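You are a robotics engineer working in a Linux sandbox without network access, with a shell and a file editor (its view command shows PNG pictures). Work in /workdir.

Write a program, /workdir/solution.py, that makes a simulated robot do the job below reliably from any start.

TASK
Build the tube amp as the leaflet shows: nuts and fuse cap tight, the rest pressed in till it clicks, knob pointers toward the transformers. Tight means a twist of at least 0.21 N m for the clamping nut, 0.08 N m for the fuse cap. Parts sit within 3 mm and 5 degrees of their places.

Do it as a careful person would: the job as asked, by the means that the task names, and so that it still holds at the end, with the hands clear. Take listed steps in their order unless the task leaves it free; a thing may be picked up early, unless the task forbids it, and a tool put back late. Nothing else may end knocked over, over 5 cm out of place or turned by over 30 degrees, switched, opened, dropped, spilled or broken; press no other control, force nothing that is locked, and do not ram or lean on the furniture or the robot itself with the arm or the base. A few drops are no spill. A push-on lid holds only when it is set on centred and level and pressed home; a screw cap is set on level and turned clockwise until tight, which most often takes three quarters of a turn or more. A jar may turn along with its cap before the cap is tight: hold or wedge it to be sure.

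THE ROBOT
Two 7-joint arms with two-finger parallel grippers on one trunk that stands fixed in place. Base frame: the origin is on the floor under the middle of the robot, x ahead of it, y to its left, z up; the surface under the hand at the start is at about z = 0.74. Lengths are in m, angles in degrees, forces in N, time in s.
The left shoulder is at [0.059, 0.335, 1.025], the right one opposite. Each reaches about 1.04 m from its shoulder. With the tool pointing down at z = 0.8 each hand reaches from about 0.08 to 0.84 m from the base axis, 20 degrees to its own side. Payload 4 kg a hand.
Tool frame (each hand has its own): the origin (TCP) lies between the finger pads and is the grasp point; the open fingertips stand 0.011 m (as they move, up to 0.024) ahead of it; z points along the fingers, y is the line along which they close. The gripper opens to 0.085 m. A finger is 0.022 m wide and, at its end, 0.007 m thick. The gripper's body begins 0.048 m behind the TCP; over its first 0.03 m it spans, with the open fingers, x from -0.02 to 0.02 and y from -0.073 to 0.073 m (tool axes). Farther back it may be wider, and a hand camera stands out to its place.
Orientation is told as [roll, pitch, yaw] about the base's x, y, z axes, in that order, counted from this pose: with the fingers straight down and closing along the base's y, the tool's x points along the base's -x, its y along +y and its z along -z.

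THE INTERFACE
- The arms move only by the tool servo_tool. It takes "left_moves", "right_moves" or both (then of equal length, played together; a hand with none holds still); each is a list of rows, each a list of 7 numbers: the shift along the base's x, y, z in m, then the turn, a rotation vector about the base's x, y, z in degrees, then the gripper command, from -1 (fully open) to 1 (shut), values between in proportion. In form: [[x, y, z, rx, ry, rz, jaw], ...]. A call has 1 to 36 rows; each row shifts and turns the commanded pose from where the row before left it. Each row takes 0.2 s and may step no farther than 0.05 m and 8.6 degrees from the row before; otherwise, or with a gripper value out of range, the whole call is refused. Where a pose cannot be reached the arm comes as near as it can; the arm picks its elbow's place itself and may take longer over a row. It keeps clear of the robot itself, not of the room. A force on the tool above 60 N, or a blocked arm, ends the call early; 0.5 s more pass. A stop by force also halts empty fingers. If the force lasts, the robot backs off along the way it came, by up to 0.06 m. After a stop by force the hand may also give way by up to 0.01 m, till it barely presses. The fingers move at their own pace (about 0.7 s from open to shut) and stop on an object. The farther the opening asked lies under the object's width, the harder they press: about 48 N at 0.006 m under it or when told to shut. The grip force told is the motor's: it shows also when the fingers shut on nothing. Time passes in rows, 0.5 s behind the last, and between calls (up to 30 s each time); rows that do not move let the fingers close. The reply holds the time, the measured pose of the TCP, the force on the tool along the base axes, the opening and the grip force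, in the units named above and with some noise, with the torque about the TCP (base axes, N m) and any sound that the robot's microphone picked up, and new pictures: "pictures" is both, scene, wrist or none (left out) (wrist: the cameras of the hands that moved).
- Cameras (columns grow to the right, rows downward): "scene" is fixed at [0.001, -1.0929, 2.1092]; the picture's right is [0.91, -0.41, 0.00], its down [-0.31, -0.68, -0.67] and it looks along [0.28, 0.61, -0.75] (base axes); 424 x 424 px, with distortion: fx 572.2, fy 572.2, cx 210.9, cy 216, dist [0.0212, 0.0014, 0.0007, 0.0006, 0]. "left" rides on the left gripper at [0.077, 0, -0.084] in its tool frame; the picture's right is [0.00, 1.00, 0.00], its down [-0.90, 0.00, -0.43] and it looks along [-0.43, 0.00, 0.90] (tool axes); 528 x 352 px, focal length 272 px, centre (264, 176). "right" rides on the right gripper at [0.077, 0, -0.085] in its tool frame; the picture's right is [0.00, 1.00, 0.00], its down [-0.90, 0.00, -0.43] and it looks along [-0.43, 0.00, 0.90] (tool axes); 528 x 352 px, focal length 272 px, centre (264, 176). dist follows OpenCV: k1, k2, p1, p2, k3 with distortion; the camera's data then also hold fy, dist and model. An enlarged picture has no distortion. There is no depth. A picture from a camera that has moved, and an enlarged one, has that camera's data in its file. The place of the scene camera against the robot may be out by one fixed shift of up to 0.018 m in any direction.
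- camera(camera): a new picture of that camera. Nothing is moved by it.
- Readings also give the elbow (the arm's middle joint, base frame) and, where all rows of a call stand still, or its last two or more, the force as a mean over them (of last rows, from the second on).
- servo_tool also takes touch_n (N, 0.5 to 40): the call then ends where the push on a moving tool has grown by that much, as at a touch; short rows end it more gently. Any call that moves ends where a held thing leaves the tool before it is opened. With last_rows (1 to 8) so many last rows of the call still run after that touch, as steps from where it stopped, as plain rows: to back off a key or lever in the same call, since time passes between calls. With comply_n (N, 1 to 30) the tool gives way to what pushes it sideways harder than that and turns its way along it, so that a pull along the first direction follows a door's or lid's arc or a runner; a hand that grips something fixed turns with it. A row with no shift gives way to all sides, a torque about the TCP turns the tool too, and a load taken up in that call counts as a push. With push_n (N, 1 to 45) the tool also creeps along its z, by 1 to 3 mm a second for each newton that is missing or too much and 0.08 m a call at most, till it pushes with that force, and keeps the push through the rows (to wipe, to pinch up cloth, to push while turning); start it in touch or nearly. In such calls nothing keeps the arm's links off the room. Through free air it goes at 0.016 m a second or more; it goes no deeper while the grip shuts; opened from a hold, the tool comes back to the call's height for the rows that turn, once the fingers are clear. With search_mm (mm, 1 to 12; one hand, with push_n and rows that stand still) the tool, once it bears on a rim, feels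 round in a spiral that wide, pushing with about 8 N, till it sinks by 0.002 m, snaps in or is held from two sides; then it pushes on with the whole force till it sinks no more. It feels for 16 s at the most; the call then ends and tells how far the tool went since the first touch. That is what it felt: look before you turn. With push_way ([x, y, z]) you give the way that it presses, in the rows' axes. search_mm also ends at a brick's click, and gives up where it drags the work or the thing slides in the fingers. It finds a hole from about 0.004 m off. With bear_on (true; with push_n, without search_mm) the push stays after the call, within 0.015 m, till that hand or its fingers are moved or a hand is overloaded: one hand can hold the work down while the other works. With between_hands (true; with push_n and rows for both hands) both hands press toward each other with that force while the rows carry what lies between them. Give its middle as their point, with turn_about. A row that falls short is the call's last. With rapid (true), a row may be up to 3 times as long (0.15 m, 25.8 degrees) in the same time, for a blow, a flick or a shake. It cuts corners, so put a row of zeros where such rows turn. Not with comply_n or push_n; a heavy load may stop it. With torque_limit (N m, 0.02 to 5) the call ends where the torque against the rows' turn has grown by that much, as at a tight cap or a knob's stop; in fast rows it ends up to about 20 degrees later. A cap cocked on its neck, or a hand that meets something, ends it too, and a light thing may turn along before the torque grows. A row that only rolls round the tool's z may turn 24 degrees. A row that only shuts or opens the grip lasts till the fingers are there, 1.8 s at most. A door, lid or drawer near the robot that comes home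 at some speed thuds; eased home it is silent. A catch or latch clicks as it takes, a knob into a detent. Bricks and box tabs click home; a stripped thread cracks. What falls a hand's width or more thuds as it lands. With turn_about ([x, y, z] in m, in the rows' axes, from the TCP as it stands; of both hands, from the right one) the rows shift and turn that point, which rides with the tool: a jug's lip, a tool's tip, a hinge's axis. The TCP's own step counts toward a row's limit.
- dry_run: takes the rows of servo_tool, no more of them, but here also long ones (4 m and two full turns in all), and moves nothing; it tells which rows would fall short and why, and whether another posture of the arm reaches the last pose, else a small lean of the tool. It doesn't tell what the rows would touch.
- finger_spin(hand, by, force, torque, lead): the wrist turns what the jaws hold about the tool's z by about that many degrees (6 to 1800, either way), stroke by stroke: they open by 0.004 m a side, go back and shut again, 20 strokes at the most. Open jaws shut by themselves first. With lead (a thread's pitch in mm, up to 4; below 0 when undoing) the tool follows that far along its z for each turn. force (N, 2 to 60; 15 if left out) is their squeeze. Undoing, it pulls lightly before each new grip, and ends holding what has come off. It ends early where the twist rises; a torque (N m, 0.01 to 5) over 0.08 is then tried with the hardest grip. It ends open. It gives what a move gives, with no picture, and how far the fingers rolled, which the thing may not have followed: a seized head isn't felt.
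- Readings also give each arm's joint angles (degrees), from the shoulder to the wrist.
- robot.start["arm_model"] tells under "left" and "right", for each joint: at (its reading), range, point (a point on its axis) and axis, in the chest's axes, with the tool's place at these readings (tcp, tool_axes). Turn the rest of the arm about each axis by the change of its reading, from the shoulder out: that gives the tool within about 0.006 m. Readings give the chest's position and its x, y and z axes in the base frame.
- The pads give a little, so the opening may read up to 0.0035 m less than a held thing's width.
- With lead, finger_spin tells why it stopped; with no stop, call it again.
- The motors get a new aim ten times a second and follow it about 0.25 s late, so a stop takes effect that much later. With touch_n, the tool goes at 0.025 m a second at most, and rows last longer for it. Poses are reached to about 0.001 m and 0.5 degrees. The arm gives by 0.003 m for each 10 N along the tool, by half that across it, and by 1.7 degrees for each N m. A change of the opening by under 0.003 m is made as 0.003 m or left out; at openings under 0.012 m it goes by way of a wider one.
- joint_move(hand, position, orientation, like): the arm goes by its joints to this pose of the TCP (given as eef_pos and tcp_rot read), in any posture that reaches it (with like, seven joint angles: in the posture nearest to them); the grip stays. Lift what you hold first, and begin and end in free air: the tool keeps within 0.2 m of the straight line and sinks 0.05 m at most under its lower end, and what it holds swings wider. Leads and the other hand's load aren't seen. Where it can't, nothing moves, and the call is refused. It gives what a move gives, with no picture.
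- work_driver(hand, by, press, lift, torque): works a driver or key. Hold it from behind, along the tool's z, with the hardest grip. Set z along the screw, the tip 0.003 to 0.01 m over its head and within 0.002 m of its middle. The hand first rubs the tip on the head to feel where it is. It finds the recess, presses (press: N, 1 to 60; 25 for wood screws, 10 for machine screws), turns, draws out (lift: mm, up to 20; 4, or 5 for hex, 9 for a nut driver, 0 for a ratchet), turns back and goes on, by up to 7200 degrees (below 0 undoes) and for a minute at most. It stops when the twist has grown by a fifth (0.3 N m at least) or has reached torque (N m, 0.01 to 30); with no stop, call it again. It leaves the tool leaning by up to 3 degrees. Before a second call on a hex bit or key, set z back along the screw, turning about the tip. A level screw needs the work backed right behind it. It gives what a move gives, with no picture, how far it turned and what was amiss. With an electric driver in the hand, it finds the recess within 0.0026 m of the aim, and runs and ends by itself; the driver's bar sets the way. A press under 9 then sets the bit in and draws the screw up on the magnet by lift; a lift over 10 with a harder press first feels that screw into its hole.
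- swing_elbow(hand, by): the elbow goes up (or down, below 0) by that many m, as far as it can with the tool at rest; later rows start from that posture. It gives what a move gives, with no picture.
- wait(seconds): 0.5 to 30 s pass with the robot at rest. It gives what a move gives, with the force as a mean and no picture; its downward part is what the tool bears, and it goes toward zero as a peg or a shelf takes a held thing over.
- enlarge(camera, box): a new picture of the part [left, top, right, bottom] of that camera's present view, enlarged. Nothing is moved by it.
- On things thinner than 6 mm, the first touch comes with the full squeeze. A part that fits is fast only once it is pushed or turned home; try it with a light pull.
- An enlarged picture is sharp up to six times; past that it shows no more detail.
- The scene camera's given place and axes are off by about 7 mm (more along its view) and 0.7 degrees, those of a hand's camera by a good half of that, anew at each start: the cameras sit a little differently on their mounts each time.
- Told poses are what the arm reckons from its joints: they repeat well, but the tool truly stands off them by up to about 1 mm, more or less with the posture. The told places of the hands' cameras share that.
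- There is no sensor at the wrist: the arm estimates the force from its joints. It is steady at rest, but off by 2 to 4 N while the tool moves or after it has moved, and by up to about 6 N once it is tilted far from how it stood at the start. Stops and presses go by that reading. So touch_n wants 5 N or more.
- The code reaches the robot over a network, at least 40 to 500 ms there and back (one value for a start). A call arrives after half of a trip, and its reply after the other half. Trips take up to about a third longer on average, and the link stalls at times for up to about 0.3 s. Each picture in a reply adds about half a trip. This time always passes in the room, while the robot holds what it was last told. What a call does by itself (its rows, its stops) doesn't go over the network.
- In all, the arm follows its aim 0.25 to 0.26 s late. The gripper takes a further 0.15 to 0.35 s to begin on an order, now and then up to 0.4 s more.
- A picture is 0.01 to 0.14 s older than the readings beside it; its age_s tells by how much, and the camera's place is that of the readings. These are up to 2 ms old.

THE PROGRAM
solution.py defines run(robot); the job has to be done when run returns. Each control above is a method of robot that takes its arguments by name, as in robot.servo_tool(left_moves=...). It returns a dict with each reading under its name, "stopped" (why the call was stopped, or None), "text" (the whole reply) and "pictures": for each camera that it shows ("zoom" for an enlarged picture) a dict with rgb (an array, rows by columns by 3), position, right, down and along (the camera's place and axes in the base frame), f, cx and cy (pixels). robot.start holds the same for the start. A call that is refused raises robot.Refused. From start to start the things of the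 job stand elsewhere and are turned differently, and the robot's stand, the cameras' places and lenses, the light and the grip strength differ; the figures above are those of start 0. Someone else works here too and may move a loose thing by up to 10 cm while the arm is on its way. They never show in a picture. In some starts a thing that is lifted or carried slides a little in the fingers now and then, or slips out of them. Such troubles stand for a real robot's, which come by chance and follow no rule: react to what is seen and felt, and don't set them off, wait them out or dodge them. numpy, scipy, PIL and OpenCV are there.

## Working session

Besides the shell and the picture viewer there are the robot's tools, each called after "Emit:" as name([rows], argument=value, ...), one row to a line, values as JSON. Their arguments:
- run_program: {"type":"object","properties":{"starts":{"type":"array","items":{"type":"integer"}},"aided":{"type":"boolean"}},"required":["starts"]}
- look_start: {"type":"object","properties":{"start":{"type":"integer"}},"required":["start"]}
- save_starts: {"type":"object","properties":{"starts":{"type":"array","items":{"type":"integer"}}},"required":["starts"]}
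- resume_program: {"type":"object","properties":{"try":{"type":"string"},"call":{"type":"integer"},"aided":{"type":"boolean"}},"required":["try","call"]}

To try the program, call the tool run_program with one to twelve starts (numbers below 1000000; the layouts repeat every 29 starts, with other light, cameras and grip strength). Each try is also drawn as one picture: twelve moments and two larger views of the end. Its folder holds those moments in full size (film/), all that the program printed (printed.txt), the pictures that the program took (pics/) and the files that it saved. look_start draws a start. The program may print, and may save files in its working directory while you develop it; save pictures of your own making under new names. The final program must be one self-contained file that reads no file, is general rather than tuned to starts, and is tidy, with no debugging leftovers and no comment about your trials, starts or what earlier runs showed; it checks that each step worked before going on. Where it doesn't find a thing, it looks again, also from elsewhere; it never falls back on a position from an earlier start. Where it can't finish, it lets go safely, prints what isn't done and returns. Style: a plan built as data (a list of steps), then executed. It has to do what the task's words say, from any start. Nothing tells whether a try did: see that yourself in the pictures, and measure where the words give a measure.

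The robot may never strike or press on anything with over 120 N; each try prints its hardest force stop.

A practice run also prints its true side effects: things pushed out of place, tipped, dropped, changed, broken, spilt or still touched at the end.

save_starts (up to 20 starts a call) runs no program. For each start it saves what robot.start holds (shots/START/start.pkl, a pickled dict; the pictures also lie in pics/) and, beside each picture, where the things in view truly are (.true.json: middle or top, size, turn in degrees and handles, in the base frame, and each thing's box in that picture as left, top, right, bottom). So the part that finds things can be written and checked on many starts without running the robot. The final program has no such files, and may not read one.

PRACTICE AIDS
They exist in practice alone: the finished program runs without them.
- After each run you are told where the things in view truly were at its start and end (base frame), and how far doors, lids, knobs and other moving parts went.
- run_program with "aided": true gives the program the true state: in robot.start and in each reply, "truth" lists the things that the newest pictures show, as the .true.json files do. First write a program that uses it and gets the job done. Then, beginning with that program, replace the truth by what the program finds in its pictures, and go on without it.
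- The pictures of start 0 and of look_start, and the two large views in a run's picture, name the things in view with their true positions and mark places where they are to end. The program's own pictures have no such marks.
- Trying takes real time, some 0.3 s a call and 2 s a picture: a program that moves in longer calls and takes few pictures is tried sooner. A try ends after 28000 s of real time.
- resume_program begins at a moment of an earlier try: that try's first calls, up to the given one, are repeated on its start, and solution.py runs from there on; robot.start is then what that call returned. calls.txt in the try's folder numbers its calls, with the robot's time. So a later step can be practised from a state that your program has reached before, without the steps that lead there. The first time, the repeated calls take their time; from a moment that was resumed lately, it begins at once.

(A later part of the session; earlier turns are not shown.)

```bash
cd /workdir && cat src/75_lookout.py dev.py
```

```text
# ---------------------------------------------------------------- looking

SIGHT = unit(CAMERA.R @ [0, -0.15, 1])      # a line of sight that is well clear of the fingers
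PART_LEVEL = -0.036                         # where the middle of a loose part mostly lies
CLOSE_UP = [0.23, 0.29]                     # distances for a close look, the better one first


def viewpoint(target, distance, yaw, pitch):
    """The tool pose at which the camera looks at target."""
    attitude = turn(Z, yaw) @ turn(Y, pitch) @ DOWN
    return Pose(target - attitude @ (CAMERA.p + SIGHT * distance), attitude)


def likeness(eye, target, pictures):
    """How many of the pictures saw target from about the same direction as eye."""
    return sum(np.exp(-(angle(eye - target, p.eye.p - target) / 18) ** 2) for p in pictures)


class Lookout:
    """Keeps the bench's knowledge up to date with the hand cameras."""

    def __init__(self, bench):
        self.bench, self.spotter = bench, Spotter()
        self.surveyed = []

    def stand_by(self, target, distances, before, arms=None, part=None, end_on=False):
        """Takes an arm to where its camera sees target, or the part there, from a new side."""
        bench, options = self.bench, []
        obstacles, fixtures = bench.obstacles(), bench.fixtures()
        marks = part.pose.outer(part.kind.skin[:, :3]) if part else target[None] + 0.005 * Z
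        marks = marks[marks[:, 2] > target[2]]
        for arm in arms or bench.arms:
            room = bench.room(arm)
            across = max(0, (bench.frame.p[1] - target[1]) * arm.sign - 0.03)
            start = arm.joints if arm is bench.active else PARKED
            for distance, yaw, pitch in itertools.product(distances, range(0, 360, 30), (0, -18, 25)):
                tool = viewpoint(target, distance, yaw, pitch)
                eye = tool.outer(CAMERA.p)
                cost = 4 * likeness(eye, target, before) + 6 * fixtures.hides(marks, eye).mean()
                cost += 15 * (distance - distances[0]) + 15 * across + (arm is not bench.active)
                if end_on:
                    cost += 8 * max(0, 0.5 - abs(unit(eye - target) @ part.pose.z))
                options.append((cost + bench.bad_luck(tool), arm, tool, room, start))
        ranked = []
        for cost, arm, tool, room, start in sorted(options, key=first):
            if len(ranked) > 3 and cost > min(map(first, ranked)):
                break
            if clearance(obstacles, carried(arm.balls(), tool)) > 0.02:
                posture, effort = bench.nearest(bench.postures(arm, [tool], room), start)
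                if posture is not None:
                    ranked.append((cost + effort, arm, tool, posture))
        for _, arm, tool, posture in sorted(ranked, key=first)[:3]:
            with contextlib.suppress(Refusal):
                bench.travel(arm, [tool], posture)
                arm.rest()
                return arm
        raise Refusal("there is no place to look from")

    def spot_chassis(self, arm):
        """Looks for the chassis from where the arm stands; its pose, or None."""
        for x, y in itertools.product((0.46, 0.6), (0, -0.13, 0.13)):
            target = np.array([x, y, self.bench.frame.p[2]])
            if not arm.sees(target):
                continue
            for sighting in self.spotter.sightings(arm.photo(target, 0.2)):
                if sighting.label is not MIDDLE_OCTAL:
                    continue
                middle = meeting_point([sighting], target[2] + 5 * MM) - 5 * MM * Z
                pictures = [arm.photo(), arm.photo(middle, 0.2)]
                guess = Pose(middle, axes(Z, common_axis([sighting]))) @ MIDDLE_OCTAL.inverse()
                fits = [fit_chassis(guess @ Pose(R=turn(Z, yaw)), pictures, [5, 5, 5, 0.5, 0.5, 4], 0.012)
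                        for yaw in (-12, -6, 0, 6, 12)]
                best = max(fits, key=lambda fit: fit.support)
                if best.support > 0.35:
                    return level(best.pose)
        return None

    def find_chassis(self):
        bench, before = self.bench, []
        frame = self.spot_chassis(bench.arms[0]) or self.spot_chassis(bench.arms[1])
        while frame is None and len(before) < 5:
            arm = self.stand_by(np.array([0.52, 0, 0.8]), [0.36], before, bench.arms[1:])
            before.append(arm.photo())
            frame = self.spot_chassis(arm)
        if frame is None:
            raise Trouble("the chassis is not to be seen")
        bench.frame = frame

    def calibrate(self, arm):
        """Finds how the arm's camera sits, from views of the chassis in several attitudes."""
        bench, views = self.bench, []
        for yaw, pitch in ((10, -20), (90, 30), (180, 35), (190, -10), (265, 25), (50, 0), (140, 0)):
            if len(views) == 5:
                break
            try:
                bench.travel(arm, [viewpoint(bench.frame.p, 0.27, yaw * arm.sign, pitch)])
            except Refusal:
                continue
            arm.rest()
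            pictures = [arm.photo(), arm.photo(bench.frame.p, 0.19)]
            fit = fit_chassis(bench.frame, pictures, [5, 5, 5, 0.5, 0.5, 1], 0.01)
            if fit.support > 0.4:
                views.append((pictures[0].told, fit.pose))
        if len(views) < 3:
            raise Trouble(f"the {arm.side} camera cannot be calibrated")
        arm.mount, arm.chassis = solve_mount(views)
        bench.frame = arm.chassis.toward(bench.other(arm).chassis or arm.chassis, 0.5)

    def find_leaflet(self):
        bench, pictures = self.bench, []
        for y in (-0.13, 0.13, -0.2, 0.2):
            target = bench.frame.outer([0.19, y, -0.02])
            pictures.append(self.stand_by(target, [0.36, 0.42], pictures).photo())
            fit = fit_leaflet(bench.frame, pictures) if len(pictures) % 2 == 0 else None
            if fit and fit.support > 0.35:
                bench.leaflet = fit.pose
                return

    def survey(self, targets, before=()):
        """Looks at each target from two sides and takes in what lies there."""
        bench, taken = self.bench, [[] for _ in targets]
        fixtures = bench.fixtures()
        for target, own in zip(targets, taken):
            for _ in range(2):
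                if len(own) >= 2:
                    break
                earlier = own + [p for p in before if np.allclose(p.target, target)]
                try:
                    arm = self.stand_by(target, [0.3, 0.36], earlier)
                except Refusal:
                    break
                eye = arm.tool.outer(CAMERA.p)
                for spot, pictures in zip(targets, taken):
                    fresh = len(pictures) < 2 and likeness(eye, spot, pictures) < 0.5
                    open_view = angle(eye - spot, Z) < 38 and not fixtures.hides(spot[None], eye)[0]
                    if spot is target or fresh and open_view and arm.sees(spot, 0.075):
                        pictures.append(arm.photo(spot, 0.21))
        pictures = sum(taken, [])
        self.study(pictures)
        return pictures

    def survey_bench(self):
        """Looks all round the chassis; from the second time on, from other sides, and on top of it too."""
        bench = self.bench
        spots = [(x, y * bench.active.sign, PART_LEVEL if abs(x) > 0.1 or abs(y) > 0.2 else 0.02)
                 for k, y in enumerate((0.42, 0.28, 0.14, 0, -0.14, -0.28, -0.42))
                 for x in (-0.17, -0.05, 0.07, 0.18)[::(-1) ** k]]
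        spots = [spot for spot in spots if spot[2] < 0 or self.surveyed]
        self.surveyed = self.survey(list(bench.frame.outer(spots)), self.surveyed)

    def seek(self, kind, place=None):
        """If a part of this kind is missing, looks for it: round a place first, then everywhere."""
        bench = self.bench
        if place is not None and bench.missing(kind) > 0:
            middle = np.append(place[:2], bench.frame.p[2] + PART_LEVEL / 2)
            self.survey([middle + 0.09 * way for way in (X, Y, -X, -Y)])
        if bench.missing(kind) > 0:
            self.survey_bench()

    def study(self, pictures):
        """Brings the list of loose parts into line with these pictures."""
        bench, fixtures = self.bench, self.bench.fixtures()
        sightings = [s for picture in pictures for s in self.spotter.sightings(picture)
                     if all(s.miss(part.pose.p) > 0.01 for part in bench.mounted)]
        if not bench.mounted and all(s.label is not FUSE for s in sightings):
            height = bench.frame.p[2] + MAT_LEVEL + FUSE.body.radius
            sightings += [s for picture in pictures for s in lying_fuses(picture, height, fixtures)]
        found, fresh = [], []
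        for kind in KINDS:
            own = [s for s in sightings if s.label is kind]
            for same, point in gather(own, bench.frame.p[2] + PART_LEVEL):
                part = Part(kind, Pose(point, axes(common_axis(same))), sum(s.score for s in same))
                found.append((part, same))
        for part, same in sorted(found, key=lambda entry: -entry[0].trust):
            rivals = [new for new, _ in fresh] + (bench.loose if len(same) == 1 else [])
            if part.trust > 0.45 and not any(overlap(part, rival, same) for rival in rivals):
                fresh.append((part, same))
        kept = [old for old in bench.loose if not any(overlap(old, new) for new, _ in fresh)
                and sum(self.in_view(old, picture, fixtures) for picture in pictures) < 2]
        bench.loose = kept + [part for part, _ in fresh]
        for part, same in fresh:
            views = [s.picture for s in sorted(same, key=lambda s: -s.score)[:3]]
            fit = fit_part(part.kind, part.pose, views, self.around(part))
            part.pose, part.support, part.views = fit.pose, fit.support, views
            part.sureness = sum(s.way * s.score for s in same) @ fit.pose.z
            part.trust = min(part.trust, 1.5) * fit.support
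        for part in sorted(bench.loose, key=lambda part: part.trust):
            surplus = part.trust < 0.45 and bench.missing(part.kind) < 0
            if surplus or part.support < 0.25 or fixtures.distance(part.pose.p) < -3.5 * MM:
                bench.loose.remove(part)

    @staticmethod
    def in_view(part, picture, fixtures):
        point = part.pose.p[None] + 0.005 * Z
        return picture.shows(point, 40)[0] and not fixtures.hides(point, picture.eye.p)[0]

    def around(self, part):
        """What may hide a part from a camera."""
        near = [other for other in self.bench.loose
                if other is not part and np.linalg.norm(other.pose.p - part.pose.p) < 0.1]
        return Group([(self.bench.fixtures(), Pose())] + [(o.kind.body, o.pose) for o in near])

    def inspect(self, part):
        """Takes a close look at a part; gives it as it lies now, or None if it is gone."""
        bench, kind, pictures, arms = self.bench, part.kind, [], None
        while len(pictures) < 4:
            target, end_on = part.pose.p, kind is SHIELD or len(pictures) > 1
            arms = [self.stand_by(target, CLOSE_UP, pictures, arms, part, end_on)]
            pictures.append(arms[0].photo(target, 0.13))
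            if len(pictures) < 2:
                continue
            self.study(pictures)
            near = [new for new in bench.loose if new.kind is kind and new.views[0] in pictures]
            if near:
                part = min(near, key=lambda new: np.linalg.norm(new.pose.p - target))
                sure = fit_every_way(part, self.around(part)) > 0.05 or kind in REVERSIBLE
                if len(part.views) > 1 and part.support > 0.3 and (sure or len(pictures) == 4):
                    return part
            elif len(pictures) > 2:
                break
        bench.loose = [other for other in bench.loose if other is not part]
        fit = fit_part(kind, part.pose, pictures, self.around(part))
        part = Part(kind, fit.pose, fit.support, fit.support, views=pictures)
        if fit.support < 0.36 or any(overlap(part, other) for other in bench.loose):
            return None
        bench.loose.append(part)
        return part

    def confirm(self, part, picture):
        """Checks by one more picture that a part still lies there, and refines its pose."""
        around = self.around(part)
        own = [view for view in part.views if view.side == picture.side] or part.views
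        fit = fit_part(part.kind, part.pose, own + [picture], around, rough=False)
        alone = fit_solid(part.kind.look, fit.pose, [picture], [0.4, 0.4, 0.4, 0.3, 0.3, 0.01],
                          1.2 * MM, around)
        moved = np.linalg.norm(alone.pose.p - part.pose.p) > 3 * MM or part.pose.turned(fit.pose) > 10
        if moved or alone.support < 0.55 * part.support:
            raise Trouble(f"the {part.kind.name} is no longer where it was")
        part.pose = fit.pose

    @staticmethod
    def check_load(arm):
        """Sees how the part sits in the fingers; tells whether that could be made out."""
        load = arm.load
        middle = arm.tool @ Pose(load.pose.p)
        pictures = [arm.photo(middle.p, 2 * load.kind.body.reach + 0.03)]
        solid = Group([(load.kind.look, Pose(R=load.pose.R))])
        unmoved = fit_solid(solid, middle, pictures, [0.3, 0.4, 0.3, 0.3, 0.5, 0.3], 1.2 * MM)

        def worth(fit):
            change = middle.inverse() @ fit.pose
            evidence = 0.1 + (fit.support - 0.1) * fit.points / max(unmoved.points, fit.points, 1)
            return evidence - 10 * np.linalg.norm(change.p) - 0.012 * angle(change.z, Z)

        best = max((fit_solid(solid, middle @ place(x, 0, z), pictures, [2, 0.3, 2, 0.3, 3, 0.3], 4 * MM)
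                    for x, z in itertools.product(range(-12, 13, 4), repeat=2)), key=worth)
        if worth(best) > max(unmoved.support + 0.06, 0.22):
            best = fit_solid(solid, best.pose, pictures, [1, 0.1, 1, 0.1, 1, 0.1], 1.2 * MM)
        else:
            best = replace(unmoved, pose=middle)
        pose = best.pose @ Pose(R=load.pose.R)
        if load.kind is KNOB:
            fits = [fit_solid(solids(POINTER), guess, pictures, [0.3, 0.3, 0.3, 0.1, 0.1, 4], 1.5 * MM,
                              Group([(KNOB.body, pose.shifted(-0.5 * MM * pose.z))]))
                    for guess in (pose, turn_to_pointer(pose, pictures))]
            pose = next((Pose(pose.p, fit.pose.R) for fit in fits if fit.support > 0.6), pose)
        load.pose = arm.tool.inverse() @ pose
        return best.support > 0.22

    def check_chassis(self, arm, step):
        """The chassis as this arm sees it near a socket, in its present posture."""
        picture = arm.photo(arm.chassis.outer(step.socket.p), 0.11)
        around = Group([(part.kind.body, part.pose) for part in self.bench.mounted]
                       + [(arm.load.kind.body, arm.tool @ arm.load.pose)])
        fit = fit_solid(CHASSIS, arm.chassis, [picture], [1, 1, 0.1, 0.01, 0.01, 0.02], 2 * MM,
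                        around, wobble=0.01 * MM)
        if fit.points < 40:     # the held part hides it
            return arm.chassis
        if fit.support < 0.25:
            raise Trouble("its socket is not where it was")
        return fit.pose

    def check_seat(self, arm, part, proud=2.5 * MM, clicked=False):
        """Makes sure that a part stands in its socket, upright, rightly turned and at most proud too high."""
        seat, pictures = part.pose, []
        tilt, twist = (4.5, 4.5) if clicked else (6, 3.5)
        while len(pictures) < 4:
            if pictures or arm is not self.bench.active or not arm.sees(seat.p, 0.01):
                self.stand_by(seat.p, CLOSE_UP, pictures, [arm], part)
            else:
                arm.rest()
            pictures.append(arm.photo(seat.p, 0.13))
            if len(pictures) > 1:
                fit = fit_part(part.kind, seat.shifted(proud / 3 * Z), pictures, self.around(part))
                off = seat.inverse() @ fit.pose
                placed = clicked or np.linalg.norm(off.p[:2]) < 3 * MM and off.p[2] < proud
                straight = angle(off.z, Z) < tilt and (part.kind is not KNOB or angle(off.R[:, 0], X) < twist)
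                if fit.support > 0.27 and placed and straight:
                    return
        if not clicked or fit.support > 0.4:
            raise Trouble("it does not stand rightly in its place")


def overlap(part, other, sightings=()):
    """Whether two findings must be of the same thing."""
    apart = np.linalg.norm(part.pose.p - other.pose.p)
    if len(sightings) == 1:
        apart = sightings[0].miss(other.pose.p)
    return apart < (0.018 if part.kind is other.kind else 0.01)
"""dev harness: logs calls, keeps pictures and state"""
import sys,os,time,pickle,traceback,builtins
os.environ['OPENBLAS_NUM_THREADS']='1'
sys.path.insert(0,'/workdir')
import numpy as np,cv2
cv2.setNumThreads(0)
import sol
np.set_printoptions(precision=2,suppress=True,linewidth=200)
LOG=None;N=[0];T=[0];T0=time.time()
def log(*a): LOG.write(' '.join(str(x) for x in a)+'\n');LOG.flush()
LIMIT=[8000]
class OutOfTime(BaseException): pass
class Proxy:
    def __init__(s,r): s._r=r;s.start=r.start;s.Refused=r.Refused
    def __getattr__(s,name):
        f=getattr(s._r,name)
        def call(**k):
            if time.time()-T0>LIMIT[0]: log('REAL TIME LIMIT');raise OutOfTime()
            try: r=f(**k)
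            except s.Refused as x: N[0]+=1;log(f'#{N[0]}',name,'REFUSED',x,{a:np.round(b,3) if not isinstance(b,str) else b for a,b in k.items()});raise
            N[0]+=1;T[0]=r.get('t',T[0])
            if name in('camera','enlarge'):
                if 'heard' in r['text']: log('  photo',r['text'][r['text'].index('heard'):][:40])
                return r
            h=k.get('hand') or ('left' if 'left_moves' in k else 'right' if 'right_moves' in k else LAST[0]);LAST[0]=h
            m=k.get(h+'_moves');o={a:b for a,b in k.items() if a not in('hand','position','orientation','like',h+'_moves')}
            ex=[l for l in r['text'].split('\n') if l and not l.startswith(('left','right','chest','t:','stops so far'))]
            log(f"#{N[0]} t{r['t']:.0f} {name[:5]} {h[0]}",f"n{len(m)} {(np.sum(m,0)[:3]*1e3).round(1)} j{m[-1][6]:.2f}" if m else '',o or '','->',(np.array(r[h+'_eef_pos'])*1e3).round(1),'w%.1f'%(r[h+'_width']*1e3),'F',np.round(r[h+'_force']),*( ['q',np.round(r[h+'_joint angles']).astype(int)] if name=='joint_move' else []),(r['stopped'] or '')[:0],[e.replace('; the commanded pose now lies on the row\'s line, as far along as the tool got','') for e in ex] or '')
            return r
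        return call
LAST=['left']
def hook(cls,name,after=None,before=None):
    f=getattr(cls,name)
    def g(self,*a,**k):
        if before: before(self,*a,**k)
        r=f(self,*a,**k)
        if after: after(self,r,*a,**k)
        return r
    setattr(cls,name,g)
def pp(p): return (p.p,p.R)
def parts(L): return [(sol.KINDS.index(p.kind),pp(p.pose),p.support,p.trust) for p in L]
B=[None]
def desc(p):
    q=B[0].bench.frame.inverse()@p.pose
    return f"{p.kind.name} {(q.p*1e3).round(1)} tilt {sol.angle(q.z,sol.Z):.0f} az {np.degrees(np.arctan2(q.z[1],q.z[0])):.0f} sup {p.support:.2f} sure {p.sureness:.1f} n{len(p.views)}"
def state(name):
    b=B[0].bench
    pickle.dump(dict(n=N[0],frame=pp(b.frame),leaflet=b.leaflet and pp(b.leaflet),loose=parts(b.loose),mounted=parts(b.mounted),active=b.active and b.active.side,
        arms=[(pp(a.mount),a.chassis and pp(a.chassis),a.jaw,pp(a.aim)) for a in b.arms]),open(f'state_{name}.pkl','wb'))
def restore(b,path):
    S=pickle.load(open(path,'rb'));P=lambda x:x and sol.Pose(*x);mk=lambda L:[sol.Part(sol.KINDS[k],P(q),t,s) for k,q,s,t in L]
    b.frame,b.leaflet,b.loose,b.mounted=P(S['frame']),P(S['leaflet']),mk(S['loose']),mk(S['mounted'])
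    for a,(m,c,j,aim) in zip(b.arms,S['arms']):
        a.mount,a.chassis,a.jaw,a.aim=P(m),P(c),j,P(aim)
        if a.side==S['active']: b.active=a
    N[0]=S['n'];b.arms[0].sounds=['snap']*sum(p.kind in sol.PRESSED for p in b.mounted);b.arms[1].sounds=[]
def install():
    global LOG
    LOG=open('log.txt','w');PF=open('pics.pkl','wb');K=[0]
    sol.print=lambda *a:(log(*a),builtins.print(*a) if str(a[0]).startswith(('FAILED','Stopped','The amp')) else None)
    def photo(arm,p,*a,**k):
        b=B[0].bench;p.i=K[0];K[0]+=1
        pickle.dump(dict(jpg=cv2.imencode('.jpg',p.rgb[...,::-1],[cv2.IMWRITE_JPEG_QUALITY,95,cv2.IMWRITE_JPEG_SAMPLING_FACTOR,cv2.IMWRITE_JPEG_SAMPLING_FACTOR_444])[1],f=p.f,c=p.centre,told=pp(p.told),mount=pp(arm.mount),tool=pp(p.tool),opening=p.opening,side=p.side,target=p.target,n=N[0],
            by=sys._getframe(2).f_code.co_name,load=arm.load and parts([arm.load])[0],loose=parts(b.loose),mounted=parts(b.mounted),frame=pp(b.frame)),PF);PF.flush()
    hook(sol.Arm,'photo',photo)
    hook(sol.Builder,'__init__',lambda s,r,*a:B.__setitem__(0,s))
    hook(sol.Builder,'prepare',lambda s,r:[log('frame',s.bench.frame.p*1e3,[a.chassis.p*1e3 for a in s.bench.arms],'leaflet',s.bench.leaflet and s.bench.frame.inner(s.bench.leaflet.p)*1e3)]+[log('  ',desc(p)) for p in s.bench.loose])
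    hook(sol.Lookout,'inspect',lambda s,r,p:log(f'  inspect pic{K[0]-1}',desc(r) if r else 'GONE '+p.kind.name))
    lean=lambda m:'roll' if m.hold.width==0 else 'ends' if abs(m.hold.tool.R[2,1])>.5 else f"{sol.angle(m.hold.tool.z,-sol.Z):.0f}"
    hook(sol.Builder,'choose',lambda s,m,*a:log('  move',m and f"{m.part.kind.name} {m.arm.side} lean {lean(m)} cost {m.cost:.1f} {'seat' if m.final else 'stage'} open {m.opening*1e3:.0f} goal {(s.bench.frame.inner(m.goal.p)*1e3).round()} up {m.goal.z[2]:.0f} cpu {time.process_time():.0f}"))
    hook(sol.Lookout,'survey',lambda s,r,t,*a:log(f'  survey {len(t)} pics {len(r)} missing',{k.name:s.bench.missing(k) for k in sol.KINDS if s.bench.missing(k)}))
    FITS=[];fs,fp,cl=sol.fit_solid,sol.fit_part,sol.Lookout.check_load
    def fit_solid(*a,**k): r=fs(*a,**k);FITS.append(r);del FITS[:-40];return r
    def fit_part(kind,guess,*a,**k):
        r=fp(kind,guess,*a,**k);f=sys._getframe(1)
        if f.f_code.co_name=='check_seat':
            o=f.f_locals['seat'].inverse()@r.pose;log(f'  seen pic{K[0]-1}',(o.p*1e3).round(1),f'tilt {sol.angle(o.z,sol.Z):.1f} spin {sol.turn_vector(o.R)[2]:.1f} sup {r.support:.2f}')
        return r
    def check_load(arm):
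        FITS.clear();p=arm.load.pose;r=cl(arm);q=arm.load.pose
        log(f'  load pic{K[0]-1}',r,[round(f.support,2) for f in FITS[:4]],len(FITS),((q.p-p.p)*1e3).round(1),sol.turn_vector(q.R@p.R.T).round(1));return r
    sol.fit_solid,sol.fit_part,sol.Lookout.check_load=fit_solid,fit_part,staticmethod(check_load)
    hook(sol.Lookout,'check_chassis',lambda s,r,arm,st:log(f'  chassis {FITS[-1].support:.2f}',arm.chassis.inner(r.p)*1e3))
    hook(sol.Builder,'line_up',lambda s,r,arm,*a:log('  home',(arm.carrying(r).p*1e3).round(1)))
    hook(sol.Builder,'press_top',before=lambda s,p,*a:log('  top',p.kind.name,(p.pose.outer((p.kind.top+sol.fingertip(0))*sol.Z)*1e3).round(1)))
    def step(s,st):
        i=[x is st for x in sol.PLAN].index(True);state(i);log(f'=== step {i} {st.kind.name} call {N[0]} t {T[0]:.0f} cpu {time.process_time():.0f} pic{K[0]} real {time.time()-T0:.0f}')
    hook(sol.Builder,'do',before=step)
def audit(b):
    B_=b.bench;P=[];arm=B_.active;c=B_.frame.p+.02*sol.Z
    for y in(-.07,.07):
        own=[]
        for k in range(3): b.lookout.stand_by(c+y*sol.Y,[.27,.32],own,[arm]);own.append(arm.photo(c+y*sol.Y,.17))
        P+=own
    for p in B_.mounted:
        if p.kind in(sol.FUSE,sol.SMALL_TUBE): continue
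        f=sol.fit_part(p.kind,p.pose,P,sol.Group([(o.kind.body,o.pose) for o in B_.mounted if o is not p]),rough=False);o=p.pose.inverse()@f.pose
        log(f'  audit {p.kind.name}',(o.p*1e3).round(1),f'tilt {sol.angle(o.z,sol.Z):.1f} spin {sol.turn_vector(o.R)[2]:.1f} sup {f.support:.2f}')
def drop_test():
    m=sol.Builder.mount;done=[]
    def mount(s,arm,step,goal):
        if done: return m(s,arm,step,goal)
        done.append(1);arm.slide(arm.aim.shifted(s.bench.frame.R@[-.028,0,-.06]),rest=3)
        arm.load=None;arm.rows([[0,0,0,0,7,0]]*3+[sol.STILL]*2);arm.grip(.02);arm.grip(0)
        raise sol.Trouble('test drop')
    sol.Builder.mount=mount
def run(robot,resume=None,steps=None):
    install();robot=Proxy(robot)
    try:
        if resume is None and steps is None: return sol.run(robot)
        b=sol.Builder(robot)
        if resume: restore(b.bench,resume)
        else: b.prepare()
        for i in steps:
            try: b.do(sol.PLAN[i])
            except Exception:
                log(traceback.format_exc());sol.print('FAILED',i,sol.PLAN[i].kind.name);b.leave(sol.PLAN[i]);return
        if 18 in steps: audit(b)
        b.leave(sol.PLAN[-1])
    except OutOfTime: builtins.print('FAILED: real time limit')
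    except BaseException: log(traceback.format_exc());raise
    finally: log(f'END call {N[0]} t {T[0]:.0f} cpu {time.process_time():.0f} real {time.time()-T0:.0f} snaps',B[0].bench.heard('snap'),B[0].bench.heard('pop'));state('end')
```

```bash
cd /workdir && cat src/80_planner.py tools/synth.py tools/mock.py
```

```text
# ---------------------------------------------------------------- choosing grasps

RELEASE = 8 * MM                # how much wider than the part the fingers open to let go
DETOUR = 5                      # the cost of handling a part once more

# How far the tool may lean from the part's axis, by where the part is to go, and at what cost.
SEAT_LEANS = {0: 0, 15: 2.2, 30: 2.9, 45: 4, 60: 5.6}
LINK_LEANS = {**SEAT_LEANS, 35: 3.2, 40: 3.6, 52: 4.7}
STANDING_LEANS = {0: 0, 15: 0.1, 30: 0.3, 45: 0.6, 60: 1}
LYING_LEANS = {30: 2.3, 45: 0, 60: 0, 75: 0, 90: 0, 110: 0, 135: 0, 150: 2.3}


def backed(tool, distance):
    return tool.shifted(-distance * tool.z)


@functools.lru_cache(maxsize=None)
def hand_trail(opening):
    """The room that the hand needs on its straight way in or out, with some to spare at the far end."""
    spheres = hand_balls(opening)
    bulk = spheres[spheres[:, 3] > 7 * MM]
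    return np.vstack([bulk - [0, 0, APPROACH * k / 5, 0] for k in range(1, 5)]
                     + [spheres + [0, 0, -APPROACH, 8 * MM]])


@dataclass(eq=False)
class Hold:
    """A way to have a part in the fingers; without a width, a way to touch it with them shut."""
    tool: Pose              # in the part's frame
    width: float
    cost: float


@dataclass
class Move:
    """One handling of a part."""
    part: Part
    arm: Arm
    hold: Hold
    opening: float          # on the way to the grasp
    posture: np.ndarray     # at the start of that way
    goal: Pose              # of the part
    cost: float             # with all that has to follow
    final: bool = False


@functools.lru_cache(maxsize=None)
def pinches(kind, lean, face):
    """Where the pads can take a part by faces this wide (mm), the best first.

    Gives the height on its axis, its depth between the pads, a cost, and a number that like ones share.
    """
    low, high = kind.waist
    sine, cosine = np.sin(np.radians(lean)), np.cos(np.radians(lean))
    grid = np.mgrid[low - 8:high + 9, -8:16] if lean else np.mgrid[high:high + 0.5, 4:26]
    height, depth = grid.reshape(2, -1, 1)
    across, along = np.mgrid[-face / 2:face / 2:5j if face else 1j, low + 0.25:high:0.5].reshape(2, -1)
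    back = depth + (along - height) * cosine + across * sine
    touched = (abs((along - height) * sine - across * cosine) < 10.5) & (back > 0.7) & (back < 30)
    length, shares = touched.mean(1) * (high - low), touched / (touched.sum(1)[:, None] + 1e-9)
    off_middle = shares @ along - (low + high) / 2
    cost = (np.maximum(0, min(18, high - low) - length) / 5) ** 2 + abs(off_middle * sine) / 30
    cost += abs((shares * back).sum(1) - 11) / 10
    order = [k for k in cost.argsort() if length[k] >= min(4, 0.4 * kind.widths[0])]
    family = depth[order, 0] // 3 * 100 + np.rint(off_middle[order] / (1 if face else 9))
    return height[order, 0] * MM, depth[order, 0] * MM, cost[order], family


def side_holds(part, leans, foot=-np.inf):
    """The ways to take a part by its sides, with the fingers above the height foot on its axis."""
    kind, up = part.kind, part.pose.R.T @ Z
    if kind is LINK:
        rolls = [(90 * k, kind.widths[k % 2], kind.widths[1 - k % 2]) for k in range(4)]
    else:
        rolls = [(np.degrees(np.arctan2(up[1], up[0])) + roll, kind.widths[0], 0)
                 for roll in range(0, 360, 15)]
    floor = (kind.skin[:, :3] @ up).min()
    for (roll, width, face), lean in itertools.product(rolls, {*leans, *(-lean for lean in leans)}):
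        attitude = turn(Z, roll) @ turn(Y, lean) @ DOWN
        skew, tilt = np.degrees([np.arcsin(abs(attitude[:, 1] @ up) * 0.9999),
                                 np.arccos(-attitude[:, 2] @ up * 0.9999)])
        if tilt > 63 or skew > (47 if lean == 0 else 8 if kind is FUSE else 32):
            continue
        heights, depths, costs, families = pinches(kind, abs(lean), face)
        tips = np.outer(heights, Z) + np.outer(depths, attitude[:, 2])
        extent = attitude[:, :2] * [PAD_HALF_WIDTH, (width / 2 + 7) * MM]
        room = np.minimum(tips @ up - abs(up @ extent).sum() - floor,
                          tips[:, 2] - abs(Z @ extent).sum() - foot)
        clear = np.flatnonzero(room > 0.9 * MM)
        for k in clear[np.unique(families[clear], return_index=True)[1]]:
            cost = costs[k] + leans[abs(lean)] + (tilt / 60) ** 2 + (skew / 25) ** 2 * (lean != 0)
            yield Hold(Pose(tips[k] - attitude[:, 2] * fingertip(width * MM), attitude), width * MM, cost)


def end_holds(part):
    """The ways to take a lying part by its two ends."""
    kind, up = part.kind, part.pose.R.T @ Z
    length, floor = kind.top - kind.bottom, (kind.skin[:, :3] @ up).min()
    if length > FULL_OPENING - 0.015 or abs(up[2]) > 0.4:
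        return
    if kind is LINK:
        ways = [way for way in (X, Y, -X, -Y) if way @ up > 0.7]
    else:
        ways = [turn(Z, roll) @ unit(up * [1, 1, 0]) for roll in range(-30, 31, 5)]
    for way, side, spare in itertools.product(ways, (-1, 1), (0, 1.2)):
        attitude = axes(-way, side * np.cross(way, Z))
        depth = min(-floor - 1.5 * MM - PAD_HALF_WIDTH * abs(attitude[:, 0] @ up), 8 * MM) - spare * MM
        yield Hold(Pose(way * (fingertip(length) - depth), attitude), length, 3 + spare + angle(way, up) / 30)


class Planner:
    """Finds the next move of a loose part on its way to its seat.

    To look ahead, it asks a planner for the part as it would lie then; absent are the parts that
    would no longer be in their places.
    """

    def __init__(self, bench, part, step, absent=(), known=None):
        self.bench, self.part, self.step, self.absent = bench, part, step, (*absent, part)
        self.kind = part.kind
        self.known = {} if known is None else known
        self.tries = 0

    def cached(self, function, *inputs):
        """The result of a method that does not depend on where the part lies."""
        key = (function.__name__, *((np.round(x.p, 4).tobytes(), (np.round(x.R, 2) + 0).tobytes())
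                                    if isinstance(x, Pose) else x for x in inputs))
            self.known[key] = function(*inputs)

    def scene(self):
        """The obstacles that stand fast, and all of them."""
        return self.bench.obstacles(self.bench.loose), self.bench.obstacles(self.absent)

    def crowding(self, tool, width, opening):
        """A cost for how little room the hand has; it may brush a loose part, but nothing else."""
        fixed, obstacles = self.cached(self.scene)
        spheres = np.array([carried(hand_balls(round(gap, 3)), tool) for gap in (width, opening)])
        if (clearance(fixed, spheres, 2 * MM).min() < 0.7 * MM
                or clearance(obstacles, carried(hand_trail(round(opening, 3)), tool), 2 * MM) < 1.5 * MM):
            return np.inf
        gap = clearance(obstacles, spheres[1] + [0, 0, 4 * MM, 0], 5 * MM)
        gap = min(gap, clearance(obstacles, spheres[1], 2 * MM) + 3 * MM)
        return ((5 * MM - gap) / (2 * MM)) ** 2 + self.bench.bad_luck(tool) if gap > -4 * MM else np.inf

    def way_in(self, tool, width):
        """The best opening on the way to a grasp, with its cost."""
        own = carried(hand_balls(round(width + 0.01, 3)), self.part.pose.inverse() @ tool)
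        if clearance(solids(self.kind.body), own[own[:, 3] > 7 * MM]) < 3 * MM:
            return np.inf, None
        options = []
        for spare, cost in ((12 * MM, 0), (6 * MM, 1.5)):
            options.append((cost + self.cached(self.crowding, tool, width, width + spare), width + spare))
            if options[0][0] < 1.5:
                break
        return min(options)

    def pick_postures(self, tool, arm):
        tools = [backed(tool, APPROACH), tool, tool.shifted(LIFT * Z)]
        return self.bench.postures(arm, tools, self.cached(self.bench.room, arm))

    def place_postures(self, tool, arm, rise):
        tools = [tool.shifted(rise * Z), tool, backed(tool, RETREAT)]
        return self.bench.postures(arm, tools, self.cached(self.bench.room, arm))

    def reaching(self, arm, grasp):
        """An arm's best posture for a grasp, with its cost."""
        active = arm is self.bench.active
        options = self.cached(self.pick_postures, grasp, arm)
        posture, effort = self.bench.nearest(options, arm.joints if active else PARKED)
        return posture, effort + 1.5 * (not active)

    def placing(self, arm, hold, goals, start, bound=np.inf, ways=0):
        """The best of the goals for a held part: its cost and the part's pose."""
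        best, least = (bound, None), DETOUR + 2 if ways else 0
        for extra, goal in goals:
            extra += least
            if extra + 0.5 >= best[0] or best[1] and self.tries > 100:
                continue
            tool, rise = goal @ hold.tool, self.bench.rise(self.kind, goal)
            options = self.cached(self.place_postures, arm.linkage.rounded(tool), arm, rise)
            cost = extra + self.bench.nearest(options, start)[1]
            if cost < best[0]:
                cost += self.cached(self.crowding, tool, hold.width, hold.width + RELEASE)
            if cost < best[0] and ways:
                alike = goal if self.kind is LINK else Pose(goal.p, axes(goal.z))
                cost += max(self.cached(self.to_go, alike, ways) - least, 0)
            if cost < best[0] and len(self.place_postures(tool, arm, rise)[0]):
                best = cost, goal
        return best

    def to_go(self, pose, ways):
        """What it costs to bring the part from pose to its seat, by the first so many ways."""
        self.tries += 5
        planner = Planner(self.bench, Part(self.kind, pose), self.step, self.absent, self.known)
        move = planner.next_move(ways)
        return DETOUR + move.cost if move else np.inf

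    def best_move(self, holds, goals_for, bound, ways=0):
        """The best move that takes the part to one of goals_for(hold), if one costs less than bound."""
        best, self.tries, least = None, 0, 1 + (DETOUR + 2) * (ways > 0)
        for hold in sorted(holds, key=lambda hold: hold.cost):
            if hold.cost + least > bound or best and self.tries > 60:
                break
            grasp = self.part.pose @ hold.tool
            for arm in self.bench.arms:
                posture, effort = self.reaching(arm, grasp)
                if hold.cost + effort + least < bound:
                    crowded, opening = self.way_in(grasp, hold.width)
                    cost = hold.cost + effort + crowded
                    if cost + least < bound:
                        self.tries += 1
                        rest, goal = self.placing(arm, hold, goals_for(hold), posture, bound - cost, ways)
                        if goal:
                            best = Move(self.part, arm, hold, opening, posture, goal, cost + rest)
                            bound = best.cost
        return best

    def foot(self):
        """How far down the upright part's axis the fingers may reach."""
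        return max(self.kind.bottom, (self.kind.waist[0] - 4.5) * MM)

    def seats(self, hold):
        """The poses in which the part may be left in its socket."""
        seat, symmetry = self.bench.frame @ self.step.seat, self.kind.symmetry
        roll = np.degrees(np.arctan2(-hold.tool.R[0, 1], hold.tool.R[1, 1]))
        spins = np.arange(0, 360, 360 / symmetry) if symmetry else np.arange(0, 360, 15) - roll
        return [(7 * bool(slack), seat @ Pose(slack * MM * Z, turn(Z, spin)))
                for slack in {0, self.step.slack} for spin in spins]

    def spots(self):
        """Free places on the mat, each with a cost."""
        bench, reach = self.bench, self.kind.body.reach
        grid = bench.frame.outer(np.mgrid[-0.145:0.09:0.015, -0.31:0.32:0.015, -0.04:0:1].reshape(3, -1).T)
        things = Group([(bench.fixtures(), Pose())]
                       + [(part.kind.body, part.pose) for part in bench.loose if part not in self.absent])
        gaps = things.distance(grid, reach + 0.035) - reach
        costs = (0.035 - gaps) * 60 + 2 * np.linalg.norm(grid - self.part.pose.p, axis=1)
        costs += 3 * abs(grid[:, 1]) + np.where(gaps < 0.004, np.inf, 0)
        for arm in bench.arms:
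            costs += np.maximum(0.32 - np.linalg.norm((grid - arm.linkage.shoulder)[:, :2], axis=1), 0) * 40
        found = []
        while len(found) < 7 and costs.min() < np.inf:
            best = grid[costs.argmin()]
            found.append((costs.min(), best + Z * (bench.frame.p[2] + MAT_LEVEL - best[2])))
            costs[np.linalg.norm(grid - best, axis=1) < 0.11] = np.inf
        return found

    def rests(self, up, ahead):
        """Poses on free places of the mat, with this direction of the part's frame upward."""
        height = -(self.kind.skin[:, :3] @ up).min()
        attitudes = [turn(Z, yaw) @ axes(up, ahead).T for yaw in range(0, 360, 30)]
        return [(cost, Pose(spot + Z * height, attitude))
                for cost, spot in self.cached(self.spots) for attitude in attitudes]

    def standing(self, hold):
        return self.rests(Z, hold.tool.R[:, 1] + hold.tool.R[:, 0] * 1e-3)

    def lying(self, hold):
        _, closing, down = hold.tool.R.T
        up = np.cross(closing, Z) if abs(closing[2]) < 0.5 else down * [1, 1, 0]
        return self.rests(unit(up if up @ down < 0 else -up), Z)

    def resting_place(self, arm):
        """Where an arm can set down the part as it holds it."""
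        hold = Hold(arm.load.pose.inverse(), arm.load_width, 0)
        ways = [self.lying, self.standing] if self.kind in SLENDER else [self.standing, self.lying]
        for way in ways:
            if goal := self.placing(arm, hold, way(hold), arm.joints)[1]:
                return goal
        raise Trouble("there is no place to set it down")

    def seat(self, bound):
        leans = {0: 0} if self.step.action == "screw" else LINK_LEANS if self.kind is LINK else SEAT_LEANS
        holds = side_holds(self.part, leans, self.foot() - self.step.slack * MM)
        move = self.best_move(holds, self.seats, bound)
        return move and replace(move, final=True)

    def stand_up(self, bound, ways=1):
        holds = side_holds(self.part, STANDING_LEANS, self.foot())
        return None if self.kind is LINK else self.best_move(holds, self.standing, bound, ways)

    def lay_down(self, bound, ways=2):
        holds = [*side_holds(self.part, LYING_LEANS), *end_holds(self.part)]
        return self.best_move(holds, self.lying, bound, ways)

    def roll(self, bound):
        """Rolls a round part away from what it lies against, under the shut fingertips."""
        pose, best = self.part.pose, None
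        if self.kind is LINK or abs(pose.z[2]) > 0.15:
            return None
        top = pose.outer(np.mean(self.kind.waist) * MM * Z) + Z * self.kind.widths[0] / 2 * MM
        across = unit(np.cross(Z, pose.z))
        tilts = [np.eye(3)] + [turn(axis, tilt) for axis in (pose.z, across) for tilt in (-40, -20, 20, 40)]
        for shift in np.outer([11, -11, 15, -15, 8, -8], across * MM):
            rolled = carried(self.kind.skin, pose.shifted(shift + 4 * MM * Z))
            if clearance(self.cached(self.scene)[1], rolled) < 0.5 * MM:
                continue
            for tilt, side, arm in itertools.product(tilts, (-1, 1), self.bench.arms):
                tool = touching(top - shift / 2, tilt @ axes(-Z, side * shift))
                posture, cost = self.reaching(arm, tool)
                if cost + 2 * DETOUR < bound:
                    cost += max(self.crowding(tool.shifted(k * shift), 0, 0) for k in (0, 2))
                if cost + 2 * DETOUR < bound:
                    cost += angle(tool.z, -Z) / 15 + self.cached(self.to_go, pose.shifted(shift), 3)
                    if cost < bound:
                        hold = Hold(pose.inverse() @ tool, 0, 0)
                        best, bound = Move(self.part, arm, hold, 0, posture, pose.shifted(shift), cost), cost
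        return best

    def make_room(self, bound):
        """Puts a part aside that lies too near to this one."""
        skin = carried(self.kind.skin, self.part.pose)
        gaps = {other: clearance(Group([(other.kind.body, other.pose)]), skin)
                for other in self.bench.loose if other not in self.absent}
        near = sorted((other for other in gaps if gaps[other] < 0.015), key=gaps.get)
        freed = near and Planner(self.bench, self.part, self.step, near).next_move(4, bound - DETOUR)
        for other in near if freed else []:
            planner, spare = Planner(self.bench, other, None), bound - DETOUR - freed.cost
            lies_well = other.kind in SLENDER and abs(other.pose.z[2]) < 0.7
            move = (planner.lay_down if lies_well else planner.stand_up)(spare, ways=0)
            if move:
                return replace(move, cost=move.cost + DETOUR + freed.cost)
        return None

    def next_move(self, ways=5, bound=70):
        """The first move of the cheapest series; each way may be followed by those before it."""
        best = None
        for way, good_enough, limit in [(self.seat, 0, 30), (self.stand_up, 11, 45), (self.lay_down, 19, 60),
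                                        (self.roll, 22, 70), (self.make_room, 16, 70)][:ways]:
            if bound > good_enough:
                best = way(min(bound, limit)) or best
                bound = best.cost if best else bound
        return best
"""synth.py seeds(from-to) [fault]: mock runs on layouts mixed from the known ones"""
import mock
from mock import *
paths=list(CAL)
def make(seed):
    rng=np.random.default_rng(seed);base=paths[rng.integers(len(paths))];f0=CAL[base][0]
    frame=Pose(np.array([np.clip(rng.normal(.515,.05),.42,.65),np.clip(rng.normal(0,.07),-.15,.15),.8]),turn(Z,rng.uniform(-8,8)))
    leaf=frame@f0.inverse()@LEAF[base];out=[];G=[(LEAFLET_STAND,leaf@Pose(R=LEAFLET_LEAN))]
    for i in rng.permutation(19):
        k=L[base][i]['k'];kind=KEY[k]
        for _ in range(300):
            src=paths[rng.integers(len(paths))];c=[o for o in L[src] if o['k']==k];q=CAL[src][0].inverse()@c[rng.integers(len(c))]['pose']
            free=abs(abs(q.z[2])-.5)>.45 and clearance(FITTINGS,carried(kind.skin,q))>.001
            if free:
                q2=Pose(q.p+np.append(rng.normal(0,.015,2),0),turn(Z,rng.uniform(0,360))@q.R)
                fl=lambda x:clearance(FLOORS,carried(kind.skin,x))
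                if abs(fl(q2)-fl(q))>.0005 or q2.p[0]<-.235 or min(clearance(FITTINGS,carried(kind.skin,q2)),clearance(CHASSIS,carried(kind.skin,q2)))<0: continue
                q=q2
            if clearance(Group(G),carried(kind.skin,frame@q))>-.0005 or k=='fuse': break
        out.append(dict(k=k,pose=frame@q));G.append((kind.body,frame@q))
    name=f'start{seed}';CAL[name]=(frame,);LEAF[name]=leaf;L[name]=out;return name
if __name__=='__main__':
    a,b=map(int,sys.argv[1].split('-'))
    for seed in range(a,b+1):
        try: run(make(seed),float((sys.argv+[0])[2]),seed)
        except Exception: print(seed,'CRASH',traceback.format_exc()[-600:],flush=True)
"""mock.py layouts [fault rate] [seed]: job logic and routes against an ideal robot"""
from plantest import *
import sol,traceback
class World:
    class Refused(Exception): pass
    def __init__(s,path,rate,seed):
        s.start=dict(pickle.load(open('/workdir/shots/0/start.pkl','rb')));s.r=dict(s.start);s.rate=rate;s.rng=np.random.default_rng(seed)
        s.parts=[Part(KEY[o['k']],o['pose']) for o in L[path]];s.rng.shuffle(s.parts);s.held=None;s.latched=set();s.t=0;s.n=0;s.out=[]
    def fault(s,k=1): return s.rng.random()<s.rate*k
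    def set(s,h,tool,q=None,text='',stopped=None):
        arm=s.b.arms[h=='right'];s.n+=1
        if q is None:
            F=arm.linkage.postures(tool)
            if F is None: s.out.append('UNREACH');q=arm.joints
            else: q=F[abs(F-arm.joints).sum(1).argmin()]
        s.r.update({h+'_eef_pos':tool.p,h+'_tcp_rot':Rotation.from_matrix(tool.R@DOWN).as_euler('xyz',degrees=True),h+'_joint angles':q,'text':text,'stopped':stopped})
        if s.held and s.held[2]==h: s.held[0].pose=tool@s.held[1]
        return s.r
    def throw(s,p):
        for _ in range(500):
            up=Z if p.kind not in SLENDER and s.rng.random()<.6 else X
            q=s.b.frame.inner(p.pose.p)+s.rng.uniform(-.1,.1,3)*(1+_/100);q[2]=MAT_LEVEL-(p.kind.skin[:,:3]@up).min()
            pose=s.b.frame@Pose(q,turn(Z,s.rng.uniform(0,360))@axes(up,Y).T)
            G=Group([(s.b.fixtures(),Pose())]+[(o.kind.body,o.pose) for o in s.parts if o is not p])
            if -.19<q[0]<.13 and abs(q[1])<.36 and clearance(G,carried(p.kind.skin,pose))>.002: p.pose=pose;s.out.append(f'<{(q[:2]*1e3).round()}>');return
    def joint_move(s,hand,position,orientation,like):
        if s.fault(.05): raise s.Refused('no')
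        s.t+=.7+abs(like-s.r[hand+'_joint angles']*np.ones(7)).max()/19
        r=s.set(hand,Pose(position,Rotation.from_euler('xyz',orientation,degrees=True).as_matrix()@DOWN),np.array(like))
        if s.held and s.fault(.4): s.throw(s.held[0]);s.held=None;r[hand+'_width']=0;r['stopped']='left the tool'
        return r
    def servo_tool(s,left_moves=None,right_moves=None,**o):
        h='left' if left_moves else 'right';rows=np.array(left_moves or right_moves);arm=s.b.arms[h=='right'];tool=arm.tool;s.t+=.2*len(rows)+.6
        G=Group([(s.b.obstacles(s.b.loose),Pose())]);worst=1
        for r in rows:
            tool=Pose(tool.p+r[:3],cv2.Rodrigues(np.radians(r[3:6]))[0]@tool.R)
            c=clearance(G,carried(hand_balls(round(arm.opening,3)),tool))
            if c<worst: worst,wt=c,tool
        if worst<-.001:
            sp=carried(hand_balls(round(arm.opening,3)),wt);d=[(sh.distance(po.inner(sp[:,:3]))-sp[:,3]) for sh,po in G.members];k=np.argmin([x.min() for x in d])
            s.out.append(f'HIT{worst*1e3:.0f}@{sys._getframe(3).f_code.co_name}:{(s.b.frame.inner(G.middles[k])*1e3).round()}ball{(hand_balls(round(arm.opening,3))[d[k].argmin()]*1e3).round()}')
        w=(1-rows[-1,6])/2*FULL_OPENING
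        if s.held and w>.003: s.held=None
        if w<.001 and not s.held and arm.opening>.003 and s.grasp and np.linalg.norm(s.grasp[0].pose.p-s.grasp[1].part.pose.p)<.005:
            s.held=(s.grasp[0],tool.inverse()@s.grasp[0].pose,h,s.grasp[1].hold.width);s.grasp=None
        s.r[h+'_width']=s.held[3]-.0007 if s.held else w
        return s.set(h,tool)
    def wait(s,seconds): s.r.update(text='',stopped=None);s.t+=1;return s.r
    def finger_spin(s,hand,**k): s.held=None;s.r.update(text='',stopped='rose to the torque' if s.rng.random()<.6 else None);s.t+=50;return s.r
    def enlarge(s,camera,box):
        e=s.b.arms[camera=='right'].tool@CAMERA;k=528/(box[2]-box[0]);s.pics+=1
        return dict(text='',pictures=dict(zoom=dict(rgb=np.zeros((352,528,3),np.uint8),f=272*k,cx=(264-box[0])*k,cy=(176-box[1])*k,position=e.p,right=e.R[:,0],down=e.R[:,1],along=e.z)))
def run(path,rate,seed):
    W=World(path,rate,seed);B=Builder(W);b=W.b=B.bench;W.grasp=None;W.pics=0
    b.frame=CAL[path][0];b.leaflet=LEAF[path];b.active=b.arms[0]
    for a in b.arms: a.chassis=b.frame
    def study(pictures):
        fx=b.fixtures();vis=lambda p:[q for q in pictures if Lookout.in_view(p,q,fx)]
        new=[Part(p.kind,p.pose,W.rng.uniform(.6,1),.6,9,vis(p)) for p in W.parts if vis(p) and all(np.linalg.norm(p.pose.p-m.pose.p)>.006 or m.kind is not p.kind for m in b.mounted)]
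        b.loose=[p for p in b.loose if len(vis(p))<2 and not any(overlap(p,n) for n in new)]+new
    B.lookout.study=study
    def fit_part(kind,guess,*a,**k):
        c=[p for p in W.parts if p.kind is kind and np.linalg.norm(p.pose.p-guess.p)<.008]
        return Fit(c[0].pose,.6,100,0) if c else Fit(guess.shifted(.01*X),.1,100,0)
    sol.fit_part=fit_part;sol.fit_solid=lambda solid,pose,*a,**k:Fit(pose,.6,100,0)
    def lower(arm,goal,beyond=0): arm.slide(goal,touch_n=7)
    def press(arm,force,floor):
        if force>30 and W.rng.random()<(.3 if force<40 else .9): arm.sounds.append('snap')
    Arm.lower,Arm.press=lower,press
    ap=B.approach
    def approach(m):
        W.out.append(f"{'' if m.part.kind is step.kind else '('+m.part.kind.name+')'}{m.arm.side[0]}{lean(m)}{'F' if m.final else 'S' if m.goal.z[2]>.9 else 'L'}{m.cost:.0f}")
        r=ap(m);p=min((p for p in W.parts if p.kind is m.part.kind),key=lambda p:np.linalg.norm(p.pose.p-m.part.pose.p));W.grasp=p,m
        if not m.hold.width: p.pose=m.goal;W.grasp=None
        if W.fault(): W.throw(p)
        return r
    B.approach=approach;sol.print=lambda x:W.out.append('{'+x.split(': ')[1][:34]+'}')
    t0=time.time();B.lookout.survey_bench();res=[f'missing {[k.name for k in KINDS if b.missing(k)]}']*any(map(b.missing,KINDS))
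    for i,step in enumerate(PLAN):
        W.out=[];t1=time.time()
        try: B.do(step)
        except Trouble: W.out.append('FAILED');B.leave(step)
        if len(W.out)>2 or any(o[0] in '{FHU' for o in W.out) or time.time()-t1>20: res.append(f'{i}:{step.kind.name.split()[-1]} '+' '.join(W.out)+f' [{time.time()-t1:.0f}s]')
    B.leave(step);print(stno(path),f'{time.time()-t0:.0f}s t{W.t:.0f} n{W.n} p{W.pics}',' | '.join(res),flush=True)
if __name__=='__main__':
    for n in sys.argv[1].split(','): run([p for p in CAL if stno(p)==int(n)][0],float((sys.argv+[0])[2]),int((sys.argv+[0,0])[3])*100+int(n))
```

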